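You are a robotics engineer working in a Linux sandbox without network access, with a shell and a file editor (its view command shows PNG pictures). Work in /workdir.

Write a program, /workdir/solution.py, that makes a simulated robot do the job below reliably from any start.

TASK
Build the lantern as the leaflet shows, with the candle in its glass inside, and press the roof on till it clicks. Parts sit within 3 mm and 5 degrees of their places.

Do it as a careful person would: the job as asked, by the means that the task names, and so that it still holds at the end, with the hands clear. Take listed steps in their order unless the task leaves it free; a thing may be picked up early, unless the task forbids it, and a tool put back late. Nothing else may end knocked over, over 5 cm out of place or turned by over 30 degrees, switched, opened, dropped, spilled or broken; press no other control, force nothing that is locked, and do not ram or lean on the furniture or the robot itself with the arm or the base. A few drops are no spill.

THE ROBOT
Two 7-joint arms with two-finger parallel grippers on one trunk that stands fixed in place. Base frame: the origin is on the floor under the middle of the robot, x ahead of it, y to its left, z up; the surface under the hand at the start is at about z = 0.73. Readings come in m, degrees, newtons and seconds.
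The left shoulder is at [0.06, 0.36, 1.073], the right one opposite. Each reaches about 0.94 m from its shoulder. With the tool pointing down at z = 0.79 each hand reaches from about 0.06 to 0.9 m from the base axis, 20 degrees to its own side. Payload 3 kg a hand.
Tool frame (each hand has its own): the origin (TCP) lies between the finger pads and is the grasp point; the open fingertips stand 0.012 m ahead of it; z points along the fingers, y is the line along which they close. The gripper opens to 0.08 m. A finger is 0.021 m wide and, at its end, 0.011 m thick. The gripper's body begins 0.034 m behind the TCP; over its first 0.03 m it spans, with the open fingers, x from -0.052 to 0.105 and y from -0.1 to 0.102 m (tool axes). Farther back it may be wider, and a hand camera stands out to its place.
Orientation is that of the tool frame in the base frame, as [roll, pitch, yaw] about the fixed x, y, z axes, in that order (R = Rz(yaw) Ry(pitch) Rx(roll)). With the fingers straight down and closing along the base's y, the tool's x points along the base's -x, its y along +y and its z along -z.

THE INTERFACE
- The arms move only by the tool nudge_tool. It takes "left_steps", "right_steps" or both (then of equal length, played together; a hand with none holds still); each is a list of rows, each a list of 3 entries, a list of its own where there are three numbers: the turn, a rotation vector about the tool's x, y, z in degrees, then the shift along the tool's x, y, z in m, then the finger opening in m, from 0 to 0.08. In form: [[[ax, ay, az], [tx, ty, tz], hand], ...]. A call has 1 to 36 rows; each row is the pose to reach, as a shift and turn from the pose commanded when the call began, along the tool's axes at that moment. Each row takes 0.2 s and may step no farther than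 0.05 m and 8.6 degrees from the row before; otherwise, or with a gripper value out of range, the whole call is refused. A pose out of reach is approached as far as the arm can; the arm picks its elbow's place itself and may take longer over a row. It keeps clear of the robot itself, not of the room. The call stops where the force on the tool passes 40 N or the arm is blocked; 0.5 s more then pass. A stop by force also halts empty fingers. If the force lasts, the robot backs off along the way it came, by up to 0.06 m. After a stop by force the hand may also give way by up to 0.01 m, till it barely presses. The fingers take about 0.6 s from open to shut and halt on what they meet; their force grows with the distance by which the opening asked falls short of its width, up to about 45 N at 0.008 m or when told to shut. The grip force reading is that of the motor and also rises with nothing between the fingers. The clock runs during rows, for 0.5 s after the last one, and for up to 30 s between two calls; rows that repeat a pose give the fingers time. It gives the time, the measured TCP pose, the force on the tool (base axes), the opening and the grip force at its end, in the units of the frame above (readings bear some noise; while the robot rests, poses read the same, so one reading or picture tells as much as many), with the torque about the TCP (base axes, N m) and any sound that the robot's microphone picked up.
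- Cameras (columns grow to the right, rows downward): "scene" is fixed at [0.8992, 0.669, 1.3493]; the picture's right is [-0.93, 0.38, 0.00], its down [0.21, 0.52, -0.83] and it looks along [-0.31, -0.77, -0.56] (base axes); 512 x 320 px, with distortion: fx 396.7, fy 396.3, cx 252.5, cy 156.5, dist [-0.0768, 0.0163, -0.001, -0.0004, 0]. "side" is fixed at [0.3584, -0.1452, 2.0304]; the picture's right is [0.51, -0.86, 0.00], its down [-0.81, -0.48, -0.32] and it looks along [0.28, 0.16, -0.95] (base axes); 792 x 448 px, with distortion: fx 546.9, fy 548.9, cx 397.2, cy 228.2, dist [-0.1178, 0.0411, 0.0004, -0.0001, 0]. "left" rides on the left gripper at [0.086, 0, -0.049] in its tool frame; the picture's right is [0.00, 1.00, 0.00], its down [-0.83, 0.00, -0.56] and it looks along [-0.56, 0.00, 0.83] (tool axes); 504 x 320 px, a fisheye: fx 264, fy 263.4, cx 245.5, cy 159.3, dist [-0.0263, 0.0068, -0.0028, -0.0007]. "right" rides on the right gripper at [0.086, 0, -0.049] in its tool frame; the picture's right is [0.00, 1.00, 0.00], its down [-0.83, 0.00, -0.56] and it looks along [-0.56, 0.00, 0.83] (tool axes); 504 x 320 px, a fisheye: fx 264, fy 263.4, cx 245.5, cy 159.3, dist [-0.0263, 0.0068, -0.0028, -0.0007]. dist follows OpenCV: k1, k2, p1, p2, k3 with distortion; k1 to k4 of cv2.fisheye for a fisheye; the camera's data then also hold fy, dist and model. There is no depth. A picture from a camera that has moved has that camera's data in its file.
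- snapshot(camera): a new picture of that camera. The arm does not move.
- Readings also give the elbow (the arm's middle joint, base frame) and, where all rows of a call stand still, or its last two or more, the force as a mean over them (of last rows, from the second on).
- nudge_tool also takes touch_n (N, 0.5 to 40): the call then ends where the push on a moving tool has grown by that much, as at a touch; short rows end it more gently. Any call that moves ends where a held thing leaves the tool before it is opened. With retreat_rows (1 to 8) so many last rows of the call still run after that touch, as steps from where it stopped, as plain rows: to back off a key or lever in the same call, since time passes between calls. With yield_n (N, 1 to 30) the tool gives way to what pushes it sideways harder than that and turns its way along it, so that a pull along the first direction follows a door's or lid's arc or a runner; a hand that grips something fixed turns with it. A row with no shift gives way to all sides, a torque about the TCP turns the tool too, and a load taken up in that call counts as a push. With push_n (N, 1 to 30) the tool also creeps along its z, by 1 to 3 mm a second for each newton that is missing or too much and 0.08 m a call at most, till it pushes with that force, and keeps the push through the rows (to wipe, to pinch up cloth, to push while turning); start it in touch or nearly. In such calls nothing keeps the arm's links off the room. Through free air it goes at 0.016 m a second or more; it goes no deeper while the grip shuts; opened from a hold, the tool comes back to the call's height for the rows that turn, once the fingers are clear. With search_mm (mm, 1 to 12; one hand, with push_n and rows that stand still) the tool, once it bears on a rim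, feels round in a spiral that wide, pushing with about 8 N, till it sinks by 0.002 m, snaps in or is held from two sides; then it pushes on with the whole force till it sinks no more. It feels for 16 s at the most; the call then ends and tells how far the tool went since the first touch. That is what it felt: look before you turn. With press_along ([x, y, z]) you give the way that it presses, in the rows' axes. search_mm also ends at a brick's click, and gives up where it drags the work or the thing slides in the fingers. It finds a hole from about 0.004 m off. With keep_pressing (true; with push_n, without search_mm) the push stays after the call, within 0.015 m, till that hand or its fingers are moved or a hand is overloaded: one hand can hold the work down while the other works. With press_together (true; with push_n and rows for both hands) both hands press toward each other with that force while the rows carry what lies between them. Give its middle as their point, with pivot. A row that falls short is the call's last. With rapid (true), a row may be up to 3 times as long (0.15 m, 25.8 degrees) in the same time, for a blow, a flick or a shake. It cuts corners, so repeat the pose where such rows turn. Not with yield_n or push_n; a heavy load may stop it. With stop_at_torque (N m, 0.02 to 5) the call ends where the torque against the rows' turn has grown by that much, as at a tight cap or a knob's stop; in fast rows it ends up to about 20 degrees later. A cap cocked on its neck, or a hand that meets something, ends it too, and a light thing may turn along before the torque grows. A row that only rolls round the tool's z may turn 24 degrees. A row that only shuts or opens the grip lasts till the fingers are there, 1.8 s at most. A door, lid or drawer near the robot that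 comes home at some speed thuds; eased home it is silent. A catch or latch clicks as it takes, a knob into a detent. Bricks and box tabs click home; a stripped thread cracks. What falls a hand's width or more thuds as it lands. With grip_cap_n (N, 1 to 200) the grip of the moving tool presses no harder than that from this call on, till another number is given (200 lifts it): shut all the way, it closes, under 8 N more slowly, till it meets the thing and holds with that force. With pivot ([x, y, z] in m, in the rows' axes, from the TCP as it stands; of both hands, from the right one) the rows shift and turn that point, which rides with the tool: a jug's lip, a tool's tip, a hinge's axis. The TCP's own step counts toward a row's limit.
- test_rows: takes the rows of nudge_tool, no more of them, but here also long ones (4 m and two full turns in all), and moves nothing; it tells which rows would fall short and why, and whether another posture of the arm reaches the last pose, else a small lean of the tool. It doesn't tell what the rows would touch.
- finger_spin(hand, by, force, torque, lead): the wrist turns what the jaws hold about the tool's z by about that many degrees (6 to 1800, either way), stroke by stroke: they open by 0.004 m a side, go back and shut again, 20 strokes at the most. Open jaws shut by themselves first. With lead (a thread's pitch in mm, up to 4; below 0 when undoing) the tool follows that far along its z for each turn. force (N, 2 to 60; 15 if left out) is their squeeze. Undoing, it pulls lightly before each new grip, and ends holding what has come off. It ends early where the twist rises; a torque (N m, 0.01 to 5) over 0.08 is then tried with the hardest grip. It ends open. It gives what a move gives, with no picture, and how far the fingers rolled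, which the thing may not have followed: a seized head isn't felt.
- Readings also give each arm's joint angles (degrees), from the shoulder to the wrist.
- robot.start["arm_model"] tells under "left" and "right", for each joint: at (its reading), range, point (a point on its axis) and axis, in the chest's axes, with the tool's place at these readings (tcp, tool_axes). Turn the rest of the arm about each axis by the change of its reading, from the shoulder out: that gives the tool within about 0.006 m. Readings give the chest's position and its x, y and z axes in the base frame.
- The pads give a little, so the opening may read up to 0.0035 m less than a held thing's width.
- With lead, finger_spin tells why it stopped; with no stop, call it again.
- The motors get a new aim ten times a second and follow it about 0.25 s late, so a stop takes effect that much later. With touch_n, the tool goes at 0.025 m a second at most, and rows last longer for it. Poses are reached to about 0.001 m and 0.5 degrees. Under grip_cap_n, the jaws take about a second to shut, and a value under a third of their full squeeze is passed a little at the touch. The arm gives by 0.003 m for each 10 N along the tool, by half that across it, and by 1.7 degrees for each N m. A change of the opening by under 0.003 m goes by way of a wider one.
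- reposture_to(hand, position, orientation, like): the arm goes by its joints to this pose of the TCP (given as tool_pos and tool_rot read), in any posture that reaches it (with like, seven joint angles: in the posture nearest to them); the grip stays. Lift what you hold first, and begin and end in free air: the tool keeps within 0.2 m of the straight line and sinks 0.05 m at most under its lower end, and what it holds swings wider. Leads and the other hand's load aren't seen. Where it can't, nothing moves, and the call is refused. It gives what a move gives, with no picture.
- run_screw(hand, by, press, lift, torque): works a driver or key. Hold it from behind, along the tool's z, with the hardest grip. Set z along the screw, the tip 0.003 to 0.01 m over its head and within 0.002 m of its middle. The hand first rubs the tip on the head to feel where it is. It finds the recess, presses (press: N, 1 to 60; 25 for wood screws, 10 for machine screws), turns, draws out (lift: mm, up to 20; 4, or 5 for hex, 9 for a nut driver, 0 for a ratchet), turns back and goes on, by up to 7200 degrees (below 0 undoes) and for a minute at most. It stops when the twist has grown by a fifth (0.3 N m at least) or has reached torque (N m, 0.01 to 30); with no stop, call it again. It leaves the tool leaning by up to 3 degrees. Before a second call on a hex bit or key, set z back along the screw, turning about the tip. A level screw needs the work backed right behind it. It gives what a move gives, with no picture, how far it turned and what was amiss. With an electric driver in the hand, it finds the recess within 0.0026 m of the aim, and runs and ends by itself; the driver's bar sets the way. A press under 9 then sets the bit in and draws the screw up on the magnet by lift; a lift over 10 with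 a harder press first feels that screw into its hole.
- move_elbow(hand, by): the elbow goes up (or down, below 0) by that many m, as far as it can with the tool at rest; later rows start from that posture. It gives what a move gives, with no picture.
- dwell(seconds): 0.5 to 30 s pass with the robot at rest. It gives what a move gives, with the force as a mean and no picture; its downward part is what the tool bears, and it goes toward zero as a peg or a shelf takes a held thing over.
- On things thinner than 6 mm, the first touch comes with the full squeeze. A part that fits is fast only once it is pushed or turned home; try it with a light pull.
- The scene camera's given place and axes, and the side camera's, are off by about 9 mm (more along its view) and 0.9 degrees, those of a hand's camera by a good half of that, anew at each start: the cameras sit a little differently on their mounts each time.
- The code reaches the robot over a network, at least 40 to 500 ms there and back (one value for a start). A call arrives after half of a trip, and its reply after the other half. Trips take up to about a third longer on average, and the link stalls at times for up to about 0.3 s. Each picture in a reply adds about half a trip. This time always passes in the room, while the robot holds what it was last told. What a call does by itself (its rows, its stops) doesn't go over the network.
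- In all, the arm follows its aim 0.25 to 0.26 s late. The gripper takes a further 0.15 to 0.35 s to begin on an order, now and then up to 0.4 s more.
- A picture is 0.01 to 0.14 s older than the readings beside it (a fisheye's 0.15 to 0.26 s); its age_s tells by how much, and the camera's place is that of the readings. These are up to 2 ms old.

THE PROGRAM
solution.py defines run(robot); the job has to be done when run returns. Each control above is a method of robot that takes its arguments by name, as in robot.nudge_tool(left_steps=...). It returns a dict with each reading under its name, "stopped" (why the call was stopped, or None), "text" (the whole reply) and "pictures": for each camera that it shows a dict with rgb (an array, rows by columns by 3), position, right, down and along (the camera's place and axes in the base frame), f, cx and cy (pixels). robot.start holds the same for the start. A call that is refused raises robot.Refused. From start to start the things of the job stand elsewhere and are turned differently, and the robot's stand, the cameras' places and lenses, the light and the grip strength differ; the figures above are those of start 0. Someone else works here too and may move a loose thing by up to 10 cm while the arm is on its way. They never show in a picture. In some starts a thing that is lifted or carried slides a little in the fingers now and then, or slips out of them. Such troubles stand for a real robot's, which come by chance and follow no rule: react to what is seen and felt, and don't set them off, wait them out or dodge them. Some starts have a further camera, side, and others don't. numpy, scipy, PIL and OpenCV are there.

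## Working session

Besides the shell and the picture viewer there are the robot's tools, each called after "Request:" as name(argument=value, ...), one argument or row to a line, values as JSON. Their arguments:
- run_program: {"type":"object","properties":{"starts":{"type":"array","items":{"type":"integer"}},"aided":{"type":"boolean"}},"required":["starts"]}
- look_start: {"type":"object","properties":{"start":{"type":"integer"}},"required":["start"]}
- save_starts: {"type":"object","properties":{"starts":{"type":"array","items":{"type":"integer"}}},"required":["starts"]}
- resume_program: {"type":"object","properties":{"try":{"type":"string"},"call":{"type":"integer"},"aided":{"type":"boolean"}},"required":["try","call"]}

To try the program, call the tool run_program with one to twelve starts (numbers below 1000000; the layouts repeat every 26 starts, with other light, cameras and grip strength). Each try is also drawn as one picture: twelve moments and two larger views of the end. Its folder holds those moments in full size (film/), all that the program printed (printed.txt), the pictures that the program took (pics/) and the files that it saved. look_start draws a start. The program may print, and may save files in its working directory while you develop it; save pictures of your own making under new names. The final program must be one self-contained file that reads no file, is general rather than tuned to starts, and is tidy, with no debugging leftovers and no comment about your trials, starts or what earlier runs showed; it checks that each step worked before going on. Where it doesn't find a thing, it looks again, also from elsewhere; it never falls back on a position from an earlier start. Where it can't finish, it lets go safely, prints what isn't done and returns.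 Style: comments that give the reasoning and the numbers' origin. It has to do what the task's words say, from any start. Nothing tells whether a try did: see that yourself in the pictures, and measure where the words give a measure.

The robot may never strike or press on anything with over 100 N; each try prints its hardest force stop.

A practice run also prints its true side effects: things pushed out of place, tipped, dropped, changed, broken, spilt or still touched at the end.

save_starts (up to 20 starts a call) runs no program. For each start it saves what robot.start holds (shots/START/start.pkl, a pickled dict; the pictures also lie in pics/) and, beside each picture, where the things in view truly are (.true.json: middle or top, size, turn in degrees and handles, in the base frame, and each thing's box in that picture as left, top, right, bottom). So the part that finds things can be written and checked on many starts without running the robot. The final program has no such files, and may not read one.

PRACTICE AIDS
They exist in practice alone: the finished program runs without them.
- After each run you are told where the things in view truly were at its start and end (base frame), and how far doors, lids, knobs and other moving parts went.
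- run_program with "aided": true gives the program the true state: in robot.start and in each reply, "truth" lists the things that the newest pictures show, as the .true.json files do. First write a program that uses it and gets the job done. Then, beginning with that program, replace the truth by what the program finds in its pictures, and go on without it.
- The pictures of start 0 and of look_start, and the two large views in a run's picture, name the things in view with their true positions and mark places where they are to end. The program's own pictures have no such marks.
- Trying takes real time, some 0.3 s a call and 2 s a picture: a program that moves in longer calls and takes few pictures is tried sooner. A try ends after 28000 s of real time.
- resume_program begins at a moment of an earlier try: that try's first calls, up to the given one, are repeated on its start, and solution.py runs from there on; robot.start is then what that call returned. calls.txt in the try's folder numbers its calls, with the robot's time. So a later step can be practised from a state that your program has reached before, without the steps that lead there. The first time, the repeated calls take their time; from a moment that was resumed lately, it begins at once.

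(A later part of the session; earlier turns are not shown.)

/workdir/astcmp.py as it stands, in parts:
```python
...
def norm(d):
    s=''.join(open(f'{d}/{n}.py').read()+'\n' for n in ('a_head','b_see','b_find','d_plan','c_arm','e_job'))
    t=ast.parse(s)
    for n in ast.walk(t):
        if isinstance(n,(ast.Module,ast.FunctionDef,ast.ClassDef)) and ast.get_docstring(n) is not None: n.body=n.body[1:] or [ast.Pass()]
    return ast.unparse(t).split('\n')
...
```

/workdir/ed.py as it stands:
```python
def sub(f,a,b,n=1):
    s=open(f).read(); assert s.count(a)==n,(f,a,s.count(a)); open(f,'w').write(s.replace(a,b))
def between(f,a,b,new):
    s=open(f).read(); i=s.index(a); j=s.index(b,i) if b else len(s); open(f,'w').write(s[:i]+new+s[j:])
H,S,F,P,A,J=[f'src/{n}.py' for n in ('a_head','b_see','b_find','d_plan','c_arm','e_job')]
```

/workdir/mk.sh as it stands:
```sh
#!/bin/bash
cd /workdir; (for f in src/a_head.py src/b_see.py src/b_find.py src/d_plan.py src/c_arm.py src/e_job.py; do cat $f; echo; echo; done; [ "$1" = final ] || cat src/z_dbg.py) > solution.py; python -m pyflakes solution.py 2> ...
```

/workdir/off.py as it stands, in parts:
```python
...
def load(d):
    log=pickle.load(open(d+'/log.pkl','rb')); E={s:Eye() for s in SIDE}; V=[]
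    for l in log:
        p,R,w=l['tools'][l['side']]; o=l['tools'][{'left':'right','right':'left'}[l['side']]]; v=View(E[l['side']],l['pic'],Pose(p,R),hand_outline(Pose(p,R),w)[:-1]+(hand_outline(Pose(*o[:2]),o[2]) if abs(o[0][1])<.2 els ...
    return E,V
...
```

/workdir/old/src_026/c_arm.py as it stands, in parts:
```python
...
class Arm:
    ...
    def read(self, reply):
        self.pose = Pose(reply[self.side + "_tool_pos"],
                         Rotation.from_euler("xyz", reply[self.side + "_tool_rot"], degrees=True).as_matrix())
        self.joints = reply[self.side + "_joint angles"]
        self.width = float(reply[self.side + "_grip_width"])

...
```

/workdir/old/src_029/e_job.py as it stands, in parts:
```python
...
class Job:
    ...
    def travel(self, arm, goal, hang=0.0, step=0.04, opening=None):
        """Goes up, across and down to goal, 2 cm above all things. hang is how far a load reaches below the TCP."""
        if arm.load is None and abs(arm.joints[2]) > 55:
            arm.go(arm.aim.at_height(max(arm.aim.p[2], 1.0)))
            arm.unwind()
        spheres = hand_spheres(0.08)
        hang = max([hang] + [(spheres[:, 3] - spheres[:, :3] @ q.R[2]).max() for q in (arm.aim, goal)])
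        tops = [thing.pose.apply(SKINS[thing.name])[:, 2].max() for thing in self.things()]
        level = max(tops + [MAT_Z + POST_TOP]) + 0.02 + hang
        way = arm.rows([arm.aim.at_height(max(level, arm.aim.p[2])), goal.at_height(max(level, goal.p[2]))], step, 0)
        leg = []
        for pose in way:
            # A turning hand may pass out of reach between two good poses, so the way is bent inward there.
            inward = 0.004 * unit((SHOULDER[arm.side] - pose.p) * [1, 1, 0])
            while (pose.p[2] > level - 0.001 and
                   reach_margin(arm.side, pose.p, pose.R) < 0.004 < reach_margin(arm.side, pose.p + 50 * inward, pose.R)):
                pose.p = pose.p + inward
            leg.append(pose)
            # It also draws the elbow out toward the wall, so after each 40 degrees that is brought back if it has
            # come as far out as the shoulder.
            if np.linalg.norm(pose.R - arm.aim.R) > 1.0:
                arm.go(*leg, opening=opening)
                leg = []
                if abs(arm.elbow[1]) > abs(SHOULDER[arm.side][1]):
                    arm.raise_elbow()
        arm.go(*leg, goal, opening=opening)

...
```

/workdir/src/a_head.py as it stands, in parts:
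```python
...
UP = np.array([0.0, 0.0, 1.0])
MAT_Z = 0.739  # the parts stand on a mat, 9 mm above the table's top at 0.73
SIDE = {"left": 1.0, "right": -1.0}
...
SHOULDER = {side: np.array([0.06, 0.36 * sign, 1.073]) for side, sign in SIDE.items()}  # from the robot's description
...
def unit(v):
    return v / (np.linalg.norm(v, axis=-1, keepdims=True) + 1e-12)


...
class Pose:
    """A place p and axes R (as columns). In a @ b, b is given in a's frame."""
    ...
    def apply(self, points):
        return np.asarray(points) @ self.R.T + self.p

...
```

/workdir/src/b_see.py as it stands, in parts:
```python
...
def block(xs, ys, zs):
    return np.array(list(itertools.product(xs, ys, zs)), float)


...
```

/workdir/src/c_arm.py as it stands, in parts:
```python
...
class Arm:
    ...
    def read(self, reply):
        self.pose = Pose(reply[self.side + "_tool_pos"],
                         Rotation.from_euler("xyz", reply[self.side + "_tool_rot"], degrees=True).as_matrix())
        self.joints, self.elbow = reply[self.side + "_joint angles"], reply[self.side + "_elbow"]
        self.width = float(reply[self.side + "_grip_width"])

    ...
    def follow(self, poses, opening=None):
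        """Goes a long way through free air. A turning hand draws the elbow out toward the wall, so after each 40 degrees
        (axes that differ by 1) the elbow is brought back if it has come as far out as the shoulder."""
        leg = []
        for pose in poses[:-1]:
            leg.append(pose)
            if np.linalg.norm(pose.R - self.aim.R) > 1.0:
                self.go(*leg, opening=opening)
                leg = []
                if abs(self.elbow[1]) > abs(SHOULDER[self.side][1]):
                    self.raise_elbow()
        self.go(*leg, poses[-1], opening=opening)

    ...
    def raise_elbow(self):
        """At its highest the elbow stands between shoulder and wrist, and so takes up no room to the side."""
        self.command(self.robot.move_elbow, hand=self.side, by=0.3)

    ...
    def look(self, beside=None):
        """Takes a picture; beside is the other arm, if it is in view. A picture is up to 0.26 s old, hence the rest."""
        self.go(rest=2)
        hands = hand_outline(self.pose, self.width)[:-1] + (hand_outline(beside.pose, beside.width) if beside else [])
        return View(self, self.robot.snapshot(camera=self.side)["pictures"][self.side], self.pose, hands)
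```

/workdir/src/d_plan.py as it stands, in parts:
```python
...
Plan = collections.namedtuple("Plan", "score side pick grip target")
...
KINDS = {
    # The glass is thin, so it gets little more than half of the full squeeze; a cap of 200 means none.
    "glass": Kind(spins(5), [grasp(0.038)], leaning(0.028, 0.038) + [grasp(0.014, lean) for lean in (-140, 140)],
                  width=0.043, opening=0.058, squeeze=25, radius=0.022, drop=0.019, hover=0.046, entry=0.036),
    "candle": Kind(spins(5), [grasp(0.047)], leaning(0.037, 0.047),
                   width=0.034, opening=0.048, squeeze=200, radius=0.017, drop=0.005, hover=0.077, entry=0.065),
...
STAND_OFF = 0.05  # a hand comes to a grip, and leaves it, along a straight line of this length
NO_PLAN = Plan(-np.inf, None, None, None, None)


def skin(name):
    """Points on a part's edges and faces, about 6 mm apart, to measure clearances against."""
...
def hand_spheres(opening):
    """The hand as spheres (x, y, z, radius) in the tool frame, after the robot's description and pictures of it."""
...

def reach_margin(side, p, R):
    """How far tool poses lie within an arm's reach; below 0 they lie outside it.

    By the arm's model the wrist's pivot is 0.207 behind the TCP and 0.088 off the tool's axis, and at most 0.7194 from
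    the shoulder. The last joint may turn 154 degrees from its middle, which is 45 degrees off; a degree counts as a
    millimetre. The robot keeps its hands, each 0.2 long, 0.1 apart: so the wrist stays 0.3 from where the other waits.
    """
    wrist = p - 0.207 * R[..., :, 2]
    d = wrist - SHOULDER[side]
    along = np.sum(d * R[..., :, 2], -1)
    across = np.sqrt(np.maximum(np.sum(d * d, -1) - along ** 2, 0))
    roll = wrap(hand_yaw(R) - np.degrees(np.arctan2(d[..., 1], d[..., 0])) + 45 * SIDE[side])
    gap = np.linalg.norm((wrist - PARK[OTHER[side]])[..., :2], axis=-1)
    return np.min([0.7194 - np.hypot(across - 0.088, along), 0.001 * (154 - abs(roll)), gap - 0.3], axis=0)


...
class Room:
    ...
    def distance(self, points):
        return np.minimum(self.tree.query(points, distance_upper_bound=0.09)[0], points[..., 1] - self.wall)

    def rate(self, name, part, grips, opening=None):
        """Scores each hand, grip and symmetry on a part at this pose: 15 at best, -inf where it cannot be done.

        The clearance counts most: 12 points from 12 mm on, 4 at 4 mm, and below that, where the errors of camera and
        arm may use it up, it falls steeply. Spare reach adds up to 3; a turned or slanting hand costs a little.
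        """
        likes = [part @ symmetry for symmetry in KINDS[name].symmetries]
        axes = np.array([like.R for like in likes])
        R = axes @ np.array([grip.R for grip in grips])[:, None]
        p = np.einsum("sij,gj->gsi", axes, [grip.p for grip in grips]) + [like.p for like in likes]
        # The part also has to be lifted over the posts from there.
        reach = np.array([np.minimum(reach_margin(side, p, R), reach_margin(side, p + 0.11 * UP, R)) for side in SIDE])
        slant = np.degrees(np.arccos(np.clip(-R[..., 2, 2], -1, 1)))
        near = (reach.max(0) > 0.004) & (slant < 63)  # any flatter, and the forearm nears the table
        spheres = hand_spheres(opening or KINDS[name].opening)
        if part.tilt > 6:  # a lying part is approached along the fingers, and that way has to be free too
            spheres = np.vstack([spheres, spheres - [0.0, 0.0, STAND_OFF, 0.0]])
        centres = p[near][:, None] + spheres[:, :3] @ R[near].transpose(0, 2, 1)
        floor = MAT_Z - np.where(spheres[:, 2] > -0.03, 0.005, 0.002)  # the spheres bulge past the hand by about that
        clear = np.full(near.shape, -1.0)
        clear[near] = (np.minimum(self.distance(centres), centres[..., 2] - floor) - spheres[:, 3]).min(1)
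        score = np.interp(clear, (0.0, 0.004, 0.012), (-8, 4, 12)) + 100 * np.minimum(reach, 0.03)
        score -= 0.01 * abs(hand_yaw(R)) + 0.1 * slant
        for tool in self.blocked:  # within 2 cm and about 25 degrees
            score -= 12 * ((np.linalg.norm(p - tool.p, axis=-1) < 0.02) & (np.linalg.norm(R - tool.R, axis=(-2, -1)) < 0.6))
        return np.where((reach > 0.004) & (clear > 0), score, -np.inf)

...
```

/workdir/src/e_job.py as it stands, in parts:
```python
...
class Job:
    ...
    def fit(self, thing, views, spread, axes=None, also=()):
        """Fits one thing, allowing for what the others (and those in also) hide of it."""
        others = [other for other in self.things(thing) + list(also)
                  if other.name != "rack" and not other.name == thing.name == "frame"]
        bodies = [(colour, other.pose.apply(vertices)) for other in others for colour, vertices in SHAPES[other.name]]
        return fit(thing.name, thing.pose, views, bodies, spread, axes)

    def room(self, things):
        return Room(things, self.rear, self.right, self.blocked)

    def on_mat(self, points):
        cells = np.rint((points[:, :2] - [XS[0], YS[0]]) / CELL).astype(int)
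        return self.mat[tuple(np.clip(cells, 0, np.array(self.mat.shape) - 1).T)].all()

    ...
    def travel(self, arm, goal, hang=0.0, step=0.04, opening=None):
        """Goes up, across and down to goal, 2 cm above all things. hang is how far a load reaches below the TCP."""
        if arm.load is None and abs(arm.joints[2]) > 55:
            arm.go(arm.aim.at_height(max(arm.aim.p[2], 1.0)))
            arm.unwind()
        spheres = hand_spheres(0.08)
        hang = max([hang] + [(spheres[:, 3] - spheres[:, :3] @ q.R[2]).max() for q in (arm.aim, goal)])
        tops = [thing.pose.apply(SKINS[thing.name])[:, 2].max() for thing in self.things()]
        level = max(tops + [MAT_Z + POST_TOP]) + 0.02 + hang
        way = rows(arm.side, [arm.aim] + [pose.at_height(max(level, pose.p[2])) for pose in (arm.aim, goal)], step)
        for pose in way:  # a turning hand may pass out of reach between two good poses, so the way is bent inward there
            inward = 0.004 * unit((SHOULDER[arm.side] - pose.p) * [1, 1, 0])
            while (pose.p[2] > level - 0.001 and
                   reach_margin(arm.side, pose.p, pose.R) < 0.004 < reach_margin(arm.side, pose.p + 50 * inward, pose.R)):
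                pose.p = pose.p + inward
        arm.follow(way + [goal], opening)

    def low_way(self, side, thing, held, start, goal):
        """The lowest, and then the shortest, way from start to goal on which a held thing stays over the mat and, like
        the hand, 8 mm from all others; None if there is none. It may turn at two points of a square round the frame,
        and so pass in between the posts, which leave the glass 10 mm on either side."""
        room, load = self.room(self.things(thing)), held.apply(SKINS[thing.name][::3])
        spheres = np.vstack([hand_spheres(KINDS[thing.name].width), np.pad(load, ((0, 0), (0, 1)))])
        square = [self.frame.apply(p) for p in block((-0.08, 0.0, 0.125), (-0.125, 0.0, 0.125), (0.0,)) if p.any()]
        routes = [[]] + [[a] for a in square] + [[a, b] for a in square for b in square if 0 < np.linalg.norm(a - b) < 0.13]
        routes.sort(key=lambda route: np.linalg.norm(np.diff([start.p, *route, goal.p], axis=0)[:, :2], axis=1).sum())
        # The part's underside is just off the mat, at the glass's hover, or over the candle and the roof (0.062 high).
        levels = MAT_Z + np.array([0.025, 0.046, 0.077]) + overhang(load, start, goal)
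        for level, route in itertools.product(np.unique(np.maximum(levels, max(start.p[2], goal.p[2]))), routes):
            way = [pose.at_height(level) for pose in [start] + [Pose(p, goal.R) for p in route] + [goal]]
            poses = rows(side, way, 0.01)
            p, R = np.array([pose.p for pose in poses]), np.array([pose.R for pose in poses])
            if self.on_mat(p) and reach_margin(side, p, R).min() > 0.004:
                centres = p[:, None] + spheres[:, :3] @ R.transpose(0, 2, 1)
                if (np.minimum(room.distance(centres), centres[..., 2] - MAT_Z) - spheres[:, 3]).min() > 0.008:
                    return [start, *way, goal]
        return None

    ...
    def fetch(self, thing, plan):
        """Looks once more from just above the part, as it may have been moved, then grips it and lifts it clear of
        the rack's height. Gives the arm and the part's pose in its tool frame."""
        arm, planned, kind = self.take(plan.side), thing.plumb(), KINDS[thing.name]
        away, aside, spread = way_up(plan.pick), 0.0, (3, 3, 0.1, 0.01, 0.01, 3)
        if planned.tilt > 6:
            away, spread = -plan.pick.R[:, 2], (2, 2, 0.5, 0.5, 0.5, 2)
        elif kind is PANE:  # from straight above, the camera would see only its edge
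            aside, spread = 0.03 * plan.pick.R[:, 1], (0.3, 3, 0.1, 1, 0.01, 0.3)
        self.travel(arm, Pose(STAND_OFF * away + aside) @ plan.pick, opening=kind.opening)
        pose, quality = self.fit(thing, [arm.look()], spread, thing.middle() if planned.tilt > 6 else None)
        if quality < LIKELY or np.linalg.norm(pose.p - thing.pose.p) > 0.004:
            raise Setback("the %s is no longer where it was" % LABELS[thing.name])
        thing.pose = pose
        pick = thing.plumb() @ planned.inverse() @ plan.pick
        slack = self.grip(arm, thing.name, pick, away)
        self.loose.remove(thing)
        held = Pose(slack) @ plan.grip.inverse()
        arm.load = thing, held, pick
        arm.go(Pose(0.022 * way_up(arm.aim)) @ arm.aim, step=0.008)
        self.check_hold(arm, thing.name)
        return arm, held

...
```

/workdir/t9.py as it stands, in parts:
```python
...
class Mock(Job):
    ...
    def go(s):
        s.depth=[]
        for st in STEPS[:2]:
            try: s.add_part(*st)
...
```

View /workdir/runs/031_start35/film.png

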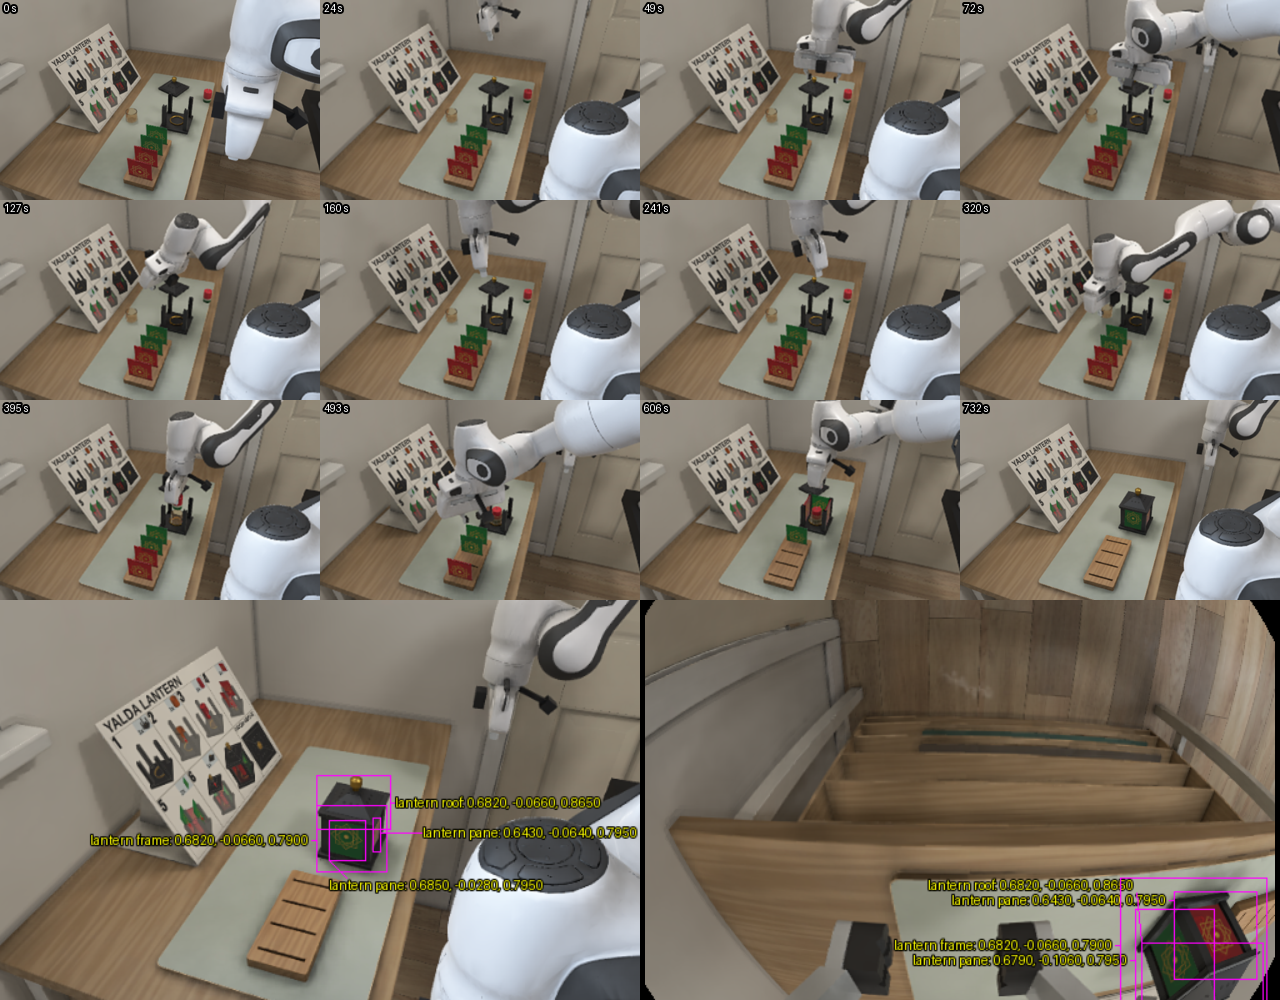

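```bash
cd /workdir && cat > wr.py <<'EOF'
exec(open('off.py').read())
import re
S0=pickle.load(open('shots/0/start.pkl','rb')); AM=S0['arm_model']; CH=np.array([0,0,1.073])
def fk(side,q):
    m=AM[side]; js=m['joints'] if 'joints' in m else m
    T=Pose(); out=[]
    for j,a in zip(js,q):
        p,ax=np.array(j['point'])+CH,np.array(j['axis'])
        out.append((T.apply(p),T.R@ax))
        R=Rotation.from_rotvec(np.radians(a-j['at'])*ax).as_matrix(); T=T@Pose(p-R@p,R)
    return out,T@Pose(np.array(m['tcp'])+CH,np.array(m['tool_axes']).T)
def pivot(o):
    (p5,a5),(p6,a6)=o[4],o[5]; t=np.linalg.lstsq(np.c_[a5,-a6],p6-p5,rcond=None)[0]; return p5+t[0]*a5,a5,a6
if __name__=='__main__':
    print(AM['right'])
    for q in ([8,76,25,53,-49,27,-148],[7,73,26,56,-49,28,-148]):
        o,T=fk('right',q); P,a5,a6=pivot(o); print('tcp',T.p*1e3,'z',T.R[:,2],'pivot',P*1e3,'a5',a5,'a6',a6)
        for x in(-1,1):
            for y in(-1,1):
                d=np.array([.68+.039*x,-.07+.039*y,.841])-P; print('  post',x,y,'along a5',round(d@a5*1e3),'along a6',round(d@a6*1e3),'third',round(d@np.cross(a5,a6)*1e3))
EOF
python wr.py; grep -l "leant" runs/*/trace.txt
```

```text
{'at': [12.63, 4.54, 4.76, 112.68, -0.42, 62.79, 17.56], 'range': [[-164.0, 164.0], [-99.0, 99.0], [-164.0, 164.0], [6.0, 174.0], [-164.0, 164.0], [-33.0, 179.0], [-209.0, 119.0]], 'point': [[0.06, -0.36, 0.0], [0.06, -0.36, 0.0], [0.0844, -0.3545, 0.315], [0.1629, -0.3299, 0.3085], [0.5246, -0.216, 0.2063], [0.5246, -0.216, 0.2063], [0.6085, -0.1894, 0.0993]], 'axis': [[0.0, 0.0, 1.0], [-0.2187, 0.9758, 0.0], [0.0773, 0.0173, 0.9969], [-0.2987, 0.9543, 0.0066], [0.8479, 0.2685, -0.4572], [-0.3019, 0.9533, 0.0], [0.0001, 0.0, -1.0]], 'slides': [False, False, False, False, False, False, False], 'tcp': [0.6085, -0.1894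, -0.0007], 'tool_axes': [[-1.0, -0.0001, -0.0001], [-0.0001, 1.0, 0.0], [0.0001, 0.0, -1.0]]}
runs/020_start0/trace.txt
runs/020_start10/trace.txt
runs/028_start18/trace.txt
runs/031_start35/trace.txtTraceback (most recent call last):
  File "/workdir/wr.py", line 17, in <module>
    o,T=fk('right',q); P,a5,a6=pivot(o); print('tcp',T.p*1e3,'z',T.R[:,2],'pivot',P*1e3,'a5',a5,'a6',a6)
        ~~^^^^^^^^^^^
  File "/workdir/wr.py", line 8, in fk
    p,ax=np.array(j['point'])+CH,np.array(j['axis'])
                  ~^^^^^^^^^
TypeError: string indices must be integers, not 'str'
```

```bash
cd /workdir && python - <<'EOF'
from ed import *
between('wr.py',"    m=AM[side]","    return out","""    m=AM[side]; T=Pose(); out=[]
    for p,ax,at,a in zip(m['point'],m['axis'],m['at'],q):
        p,ax=np.array(p)+CH,np.array(ax)
        out.append((T.apply(p),T.R@ax))
        R=Rotation.from_rotvec(np.radians(a-at)*ax).as_matrix(); T=T@Pose(p-R@p,R)
""")
sub('wr.py',"    print(AM['right'])\n","")
EOF
python wr.py; grep -h "leant" runs/020_start0/trace.txt runs/020_start10/trace.txt runs/028_start18/trace.txt | cut -c1-220 | head; grep -h "leant" runs/031_start35/trace.txt | cut -c1-200
```

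```text
tcp [856.61 -34.71 785.53] z [ 0.51  0.14 -0.85] pivot [ 702.7  -124.72  922.66] a5 [ 0.7   0.44 -0.56] a6 [-0.66  0.7  -0.28]
  post -1 -1 along a5 9 along a6 74 third -72
  post -1 1 along a5 43 along a6 129 third -28
  post 1 -1 along a5 64 along a6 23 third -51
  post 1 1 along a5 98 along a6 78 third -7
tcp [854.56 -33.8  804.76] z [ 0.5   0.14 -0.86] pivot [ 702.2  -124.43  943.23] a5 [ 0.7   0.45 -0.55] a6 [-0.66  0.7  -0.27]
  post -1 -1 along a5 20 along a6 79 third -88
  post -1 1 along a5 55 along a6 133 third -45
  post 1 -1 along a5 75 along a6 27 third -68
  post 1 1 along a5 110 along a6 82 third -25
      266 r 500.2 [ 607.6 -237.2 1007.7] F [-0.4, 0.0, 0.9] w 0.0802 0.1 ['the right forearm leant on something, up to 93 N', 'hardest press of base, trunk or arm so far: 43 N', 'stopped in row 8 (right hand): the arm wa
      267 r 502.2 [ 601.4 -230.5 1007.2] F [-0.3, 0.5, 0.0] w 0.0802 0.1 ['the right forearm leant on something, up to 69 N', 'hardest press of base, trunk or arm so far: 43 N', 'stopped in row 3 (right hand): the arm wa
      268 r 504.3 [ 594.  -224.3 1007.2] F [-0.2, 0.0, 0.4] w 0.0802 0.1 ['the right forearm leant on something, up to 63 N', 'hardest press of base, trunk or arm so far: 43 N', 'stopped in row 3 (right hand): the arm wa
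      269 r 506.3 [ 587.7 -218.3 1006.8] F [-0.4, -0.2, 1.0] w 0.0802 0.0 ['the right forearm leant on something, up to 64 N', 'hardest press of base, trunk or arm so far: 43 N', 'stopped in row 3 (right hand): the arm w
      270 r 508.3 [ 583.1 -213.6 1007.2] F [0.7, 1.0, 0.4] w 0.0802 0.0 ['the right forearm leant on something, up to 80 N', 'hardest press of base, trunk or arm so far: 43 N', 'stopped in row 3 (right hand): the arm was
      271 r 510.4 [ 577.1 -207.7 1007.3] F [-0.7, -0.1, -0.2] w 0.0802 0.1 ['the right forearm leant on something, up to 75 N', 'hardest press of base, trunk or arm so far: 43 N', 'stopped in row 3 (right hand): the arm 
      272 r 512.4 [ 572.1 -204.3 1008.3] F [-0.3, -0.6, 0.4] w 0.0802 0.0 ['the right forearm leant on something, up to 80 N', 'hardest press of base, trunk or arm so far: 43 N', 'stopped in row 3 (right hand): the arm w
      273 r 514.5 [ 567.  -199.8 1008.2] F [-0.5, -0.7, -0.5] w 0.0802 0.0 ['the right forearm leant on something, up to 80 N', 'hardest press of base, trunk or arm so far: 43 N', 'stopped in row 3 (right hand): the arm 
      274 r 516.5 [ 562.2 -196.3 1008.7] F [1.0, 0.5, 0.1] w 0.0802 0.1 ['the right forearm leant on something, up to 79 N', 'hardest press of base, trunk or arm so far: 43 N', 'stopped in row 3 (right hand): the arm was
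      267 r 491.8 [ 608.3 -237.6 1011.6] F [-0.5, 0.1, 0.3] w 0.0797 0.0 ['the right forearm leant on something, up to 85 N', 'hardest press of base, trunk or arm so far: 40 N', 'stopped in row 8 (right hand): the arm wa
      74 r 123.6 [850.4 -35.6 775.5] F [0.8, 0.7, -1.0] w 0.0579 0.1 J [8, 76, 25, 53, -49, 27, -148] E [376, -279, 1073] ['the right forearm leant on something, up to 34 N', 'hardest press of base, t
      75 r 124.5 [852.1 -34.5 776.5] F [0.7, 0.5, -0.2] w 0.0579 0.1 J [8, 76, 25, 53, -49, 27, -148] E [376, -279, 1073] ['the right forearm leant on something, up to 43 N', 'hardest press of base, t
      76 r 127.0 [ 761.  -112.5  875.9] F [-0.2, -0.7, 0.3] w 0.0579 0.0 J [10, 43, 15, 89, -45, 42, -98] E [326, -292, 1249] ['the right forearm leant on something, up to 7 N', 'hardest press of base
      115 r 206.1 [850.7 -33.9 773.8] F [0.7, 0.4, 0.4] w 0.0581 0.0 J [8, 77, 26, 53, -50, 28, -148] E [377, -281, 1070] ['the right forearm leant on something, up to 33 N', 'hardest press of base, t
      116 r 207.1 [851.8 -36.5 772.7] F [0.7, -0.9, -0.2] w 0.0581 0.0 J [7, 77, 26, 53, -50, 28, -148] E [378, -281, 1069] ['the right forearm leant on something, up to 44 N', 'hardest press of base,
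      117 r 209.5 [ 759.6 -113.6  874.8] F [-0.5, 0.7, -0.4] w 0.0581 0.0 J [8, 43, 16, 90, -46, 42, -97] E [327, -299, 1250] ['the right forearm leant on something, up to 6 N', 'hardest press of base
```

```bash
cd /workdir && cat > wr2.py <<'EOF'
exec(open('wr.py').read().split("if __name__")[0])
res=[]; errs=[]
for d in sorted(glob.glob('runs/0[23]*_start*')):
    try: T=open(d+'/trace.txt').read()
    except: continue
    m=re.search(r'fit frame \d+ .*?-> \[([-\d.]+),([-\d.]+)',T)
    if not m: continue
    F=np.array([float(m[1]),float(m[2]),841])/1e3; posts=F+block((-.046,-.032,.032,.046),(-.046,-.032,.032,.046),(0,)); best=None
    for l in T.split('\n'):
        m=re.match(r' +(\d+) ([lr]) [\d.]+ \[([^\]]*)\].*? J (\[.*?\])',l)
        if not m: continue
        tcp=np.array([float(x) for x in m[3].split()])/1e3
        if tcp[2]>.83: continue
        side=dict(l='left',r='right')[m[2]]; o,Tl=fk(side,eval(m[4])); P,a5,a6=pivot(o); P=P+tcp-Tl.p
        z=Tl.R[:,2]; w=tcp-.207*z; e=[]
        for k in (0,.3,.5):
            r=unit(SHOULDER[side]-w)+k*UP; e.append(np.linalg.norm(w+.088*unit(r-z*(r@z))-P))
        sl=np.degrees(np.arccos(-z[2]))
        if sl>15: errs.append([sl]+e)
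        dd=posts-P; al=dd@a6; rad=np.linalg.norm(dd-al[:,None]*a6,axis=1); cyl=np.hypot(np.maximum(rad-.05,0),np.maximum(np.maximum(al-.11,-.05-al),0)).min()
        row=(round(np.linalg.norm(dd,axis=1).min()*1e3),round(cyl*1e3),round((P[2]-.73)*1e3),round(P[0]*1e3),round(sl),d[5:],m[1],side,'leant' in l)
        if best is None or row<best: best=row
    if best: res.append(best)
for r in sorted(res)[:14]: print(r)
print('lowest'); 
for r in sorted(res,key=lambda r:r[2])[:5]: print(r)
E=np.array(errs)
for lo,hi in((15,35),(35,50),(50,70)):
    e=E[(E[:,0]>lo)&(E[:,0]<=hi)]; print(lo,hi,len(e),'mean',e[:,1:].mean(0)*1e3,'max',e[:,1:].max(0)*1e3)
EOF
python wr2.py
```

```text
/workdir/wr2.py:18: RuntimeWarning: invalid value encountered in arccos
  sl=np.degrees(np.arccos(-z[2]))
Traceback (most recent call last):
  File "/workdir/wr2.py", line 21, in <module>
    row=(round(np.linalg.norm(dd,axis=1).min()*1e3),round(cyl*1e3),round((P[2]-.73)*1e3),round(P[0]*1e3),round(sl),d[5:],m[1],side,'leant' in l)
                                                                                                         ~~~~~^^^^
ValueError: cannot convert float NaN to integer
```

```bash
cd /workdir && sed -i 's/np.arccos(-z\[2\])/np.arccos(min(1,-z[2]))/' wr2.py && python wr2.py
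```

```text
(74, 3, 183, 696, 32, '031_start35', '74', 'right', True)
(75, 21, 186, 702, 26, '027_start24', '65', 'right', False)
(88, 11, 172, 685, 30, '031_start49', '70', 'right', False)
(89, 14, 179, 700, 31, '031_start34', '113', 'right', False)
(92, 32, 201, 693, 26, '027_start1', '217', 'left', False)
(95, 24, 179, 687, 29, '022_start23', '64', 'right', False)
(102, 38, 212, 700, 21, '031_start58', '74', 'right', False)
(103, 46, 213, 700, 20, '024_start1', '113', 'left', False)
(108, 26, 210, 720, 30, '031_start45', '348', 'right', False)
(111, 42, 219, 691, 15, '024_start2', '58', 'right', False)
(111, 48, 200, 696, 21, '025_start0', '90', 'left', False)
(112, 56, 223, 702, 20, '030_start1', '134', 'left', False)
(113, 44, 221, 688, 16, '022_start2', '58', 'right', False)
(113, 44, 222, 693, 14, '031_start54', '79', 'right', False)
lowest
(88, 11, 172, 685, 30, '031_start49', '70', 'right', False)
(95, 24, 179, 687, 29, '022_start23', '64', 'right', False)
(89, 14, 179, 700, 31, '031_start34', '113', 'right', False)
(74, 3, 183, 696, 32, '031_start35', '74', 'right', True)
(120, 51, 185, 685, 30, '031_start50', '68', 'left', False)
15 35 730 mean [19.22 17.66 17.45] max [70.66 67.43 64.58]
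35 50 49 mean [69.45 54.37 43.73] max [141.38 118.49  86.59]
50 70 96 mean [56.23 32.53 19.28] max [153.71 114.09  68.71]
```

```bash
cd /workdir && cp -r src old/src_031 && python - <<'EOF'
from ed import *
sub(P,'''def reach_margin(side, p, R):
    """How far tool poses lie within an arm's reach; below 0 they lie outside it.

    By the arm's model the wrist's pivot is 0.207 behind the TCP and 0.088 off the tool's axis, and at most 0.7194 from
    the shoulder. The last joint may turn 154 degrees from its middle, which is 45 degrees off; a degree counts as a
    millimetre. The robot keeps its hands, each 0.2 long, 0.1 apart: so the wrist stays 0.3 from where the other waits.
    """
    wrist = p - 0.207 * R[..., :, 2]
''','''def wrist_housing(side, p, R):
    """For tool poses, the middles of three spheres that make up the wrist's housing, which dips when the hand leans.

    It lies along joint 6, square to both tool and forearm, and stands out to the left. With the elbow raised, the
    forearm comes in about 25 degrees steeper than the line from the shoulder.
    """
    z = R[..., :, 2]
    forearm = unit(SHOULDER[side] - (p - WRIST_BACK * z)) + 0.5 * UP
    axis = unit(np.cross(z, forearm))
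    pivot = p - WRIST_BACK * z + WRIST_OFF * np.cross(axis, z)
    return np.stack([pivot + along * axis for along in (0.0, 0.045, 0.09)], -2)


def reach_margin(side, p, R):
    """How far tool poses lie within an arm's reach; below 0 they lie outside it.

    By the arm's model the wrist's pivot is at most 0.7194 from the shoulder. The last joint may turn 154 degrees from
    its middle, which is 45 degrees off; a degree counts as a millimetre. The robot keeps its hands, each 0.2 long,
    0.1 apart: so the wrist stays 0.3 from where the other waits.
    """
    wrist = p - WRIST_BACK * R[..., :, 2]
''')
sub(P,"np.hypot(across - 0.088, along)","np.hypot(across - WRIST_OFF, along)")
sub(P,'''NO_PLAN = Plan(-np.inf, None, None, None, None)
''','''NO_PLAN = Plan(-np.inf, None, None, None, None)
# By the arm's model the wrist's pivot lies so far behind the TCP and off the tool's axis; its housing is 0.11 thick.
WRIST_BACK, WRIST_OFF, WRIST_RADIUS = 0.207, 0.088, 0.055
''')
sub(P,'''    def rate(self, name, part, grips, opening=None):''','''    def clearance(self, side, p, R, spheres):
        """For each tool pose, the least gap from the mat or a thing to the wrist or to these spheres in the tool frame."""
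        centres, wrist = p[:, None] + spheres[:, :3] @ R.transpose(0, 2, 1), wrist_housing(side, p, R)
        floor = MAT_Z - np.where(spheres[:, 2] > -0.03, 0.005, 0.002)  # the spheres bulge past the hand by about that
        return np.minimum((np.minimum(self.distance(centres), centres[..., 2] - floor) - spheres[:, 3]).min(1),
                          np.minimum(self.distance(wrist), wrist[..., 2] - MAT_Z).min(1) - WRIST_RADIUS)

    def rate(self, name, part, grips, opening=None):''')
between(P,"        near = (reach.max(0) > 0.004)","        score = np.interp",'''        spheres = hand_spheres(opening or KINDS[name].opening)
        if part.tilt > 6:  # a lying part is approached along the fingers, and that way has to be free too
            spheres = np.vstack([spheres, spheres - [0.0, 0.0, STAND_OFF, 0.0]])
        clear = np.full(reach.shape, -1.0)
        for k, side in enumerate(SIDE):
            near = (reach[k] > 0.004) & (slant < 63)  # any flatter, and the forearm nears the table
            clear[k, near] = self.clearance(side, p[near], R[near], spheres)
''')
sub(P,"np.where((reach > 0.004) & (clear > 0), score, -np.inf)","np.where(clear > 0, score, -np.inf)")
sub(J,'''            if self.on_mat(p) and reach_margin(side, p, R).min() > 0.004:
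                centres = p[:, None] + spheres[:, :3] @ R.transpose(0, 2, 1)
                if (np.minimum(room.distance(centres), centres[..., 2] - MAT_Z) - spheres[:, 3]).min() > 0.008:
                    return [start, *way, goal]
''','''            if self.on_mat(p) and reach_margin(side, p, R).min() > 0.004 and room.clearance(side, p, R, spheres).min() > 0.008:
                return [start, *way, goal]
''')
sub(J,'''        hang = max([hang] + [(spheres[:, 3] - spheres[:, :3] @ q.R[2]).max() for q in (arm.aim, goal)])
''','''        for end in arm.aim, goal:
            hang = max(hang, (spheres[:, 3] - spheres[:, :3] @ end.R[2]).max(),
                       end.p[2] - wrist_housing(arm.side, end.p, end.R)[:, 2].min() + WRIST_RADIUS)
''')
sub(J,'''        pose, quality = self.fit(thing, [arm.look()], spread,''','''        arm.raise_elbow()
        pose, quality = self.fit(thing, [arm.look()], spread,''')
between(A,'''        """Goes a long way through free air.''',"        self.go(*leg, poses[-1]",'''        """Goes a long way through free air. A turning hand draws the elbow out toward the wall and tips the wrist's
        housing, so the elbow is raised again after each 40 degrees (axes that differ by 1)."""
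        leg = []
        for pose in poses[:-1]:
            leg.append(pose)
            if np.linalg.norm(pose.R - self.aim.R) > 1.0:
                self.go(*leg, opening=opening)
                self.raise_elbow()
                leg = []
''')
sub(A,'''        self.joints, self.elbow = reply[self.side + "_joint angles"], reply[self.side + "_elbow"]
''','''        self.joints = reply[self.side + "_joint angles"]
''')
EOF
grep -n "\.elbow" src/*.py; ./mk.sh; nproc; for r in "range(0,7)" "range(7,14)" "range(14,20)" "range(20,26)"; do python t9.py "$r" > "/tmp/t9_$r.txt" 2>&1 & done; wait; cat /tmp/t9_range*.txt | sort -n | cut -c1-170
```

```text
1404 solution.py
2
0 0 Ghighl-0 C77v1r-0 4
1 1 G47v1r-0 slide[-42.   0.] ca:l6/l25c13>[ 0.12 -0.11] C46v0l155 C77v1r-0 85
2 2 gl:r7/l15c12>[ 0.13 -0.06] G26v0r150 G77v1r-0 C77v1r-0 27
3 3 G47v1r-0 C77v1r-0 3
4 4 G47v1r-0 C77v1r-0 2
5 5 G47v1r-0 C77v1r-0 2
6 6 gl:r6/l20c12>[ 0.13 -0.02] G26v0r170 G47v1r-0 C77v1r-0 21
7 7 G47v1r-0 C77v1r-0 3
8 8 G47v0r-0 ca:r7/l30c19>[ 0.11 -0.07] C77v0r90 C77v1r-0 36
9 9 gl:r6/l25c22>[ 0.13 -0.04] Ghighr-70 G47v1r-0 C77v1r-0 33
10 10 G47v2r-0 C77v1r-0 4
11 11 G47v1r-0 ca:r10/l10c15>[ 0.13 -0.07] C25v0r5 C77v1r-0 25
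12 12 G47v1r-0 C77v1r-0 5
13 13 G47v1r-0 C77v1l-0 5
14 14 G47v1r-0 C77v1r-0 2
15 15 G47v0r-0 C77v0r-0 5
16 16 slide[-15. -26.] G77v1l-0 C77v1r-0 68
17 17 G47v1r-0 C77v0r-0 3
18 18 gl:l10/l15c14>[-0.06  0.17] G26v0l-0 Ghighl-0 ca:r11/l0c13>[-0.06 -0.13] C25v0r35 C77v1l-0 41
19 19 Ghighr-0 C77v1r-0 4
20 20 G47v1r-0 C77v0r-0 3
21 21 gl:r4/l0c3 G47v2r-0 C77v0r-0 97
22 22 G47v2l-0 C77v1l-0 6
23 23 gl:r7/l25c19>[-0.01 -0.12] G77v1r50 G47v1r-0 C77v1r-0 34
24 24 gl:r5/l25c13>[ 0.08 -0.13] G77v0r100 G47v1r-0 C77v1r-0 44
25 25 G47v1r-0 C77v1r-0 2
```

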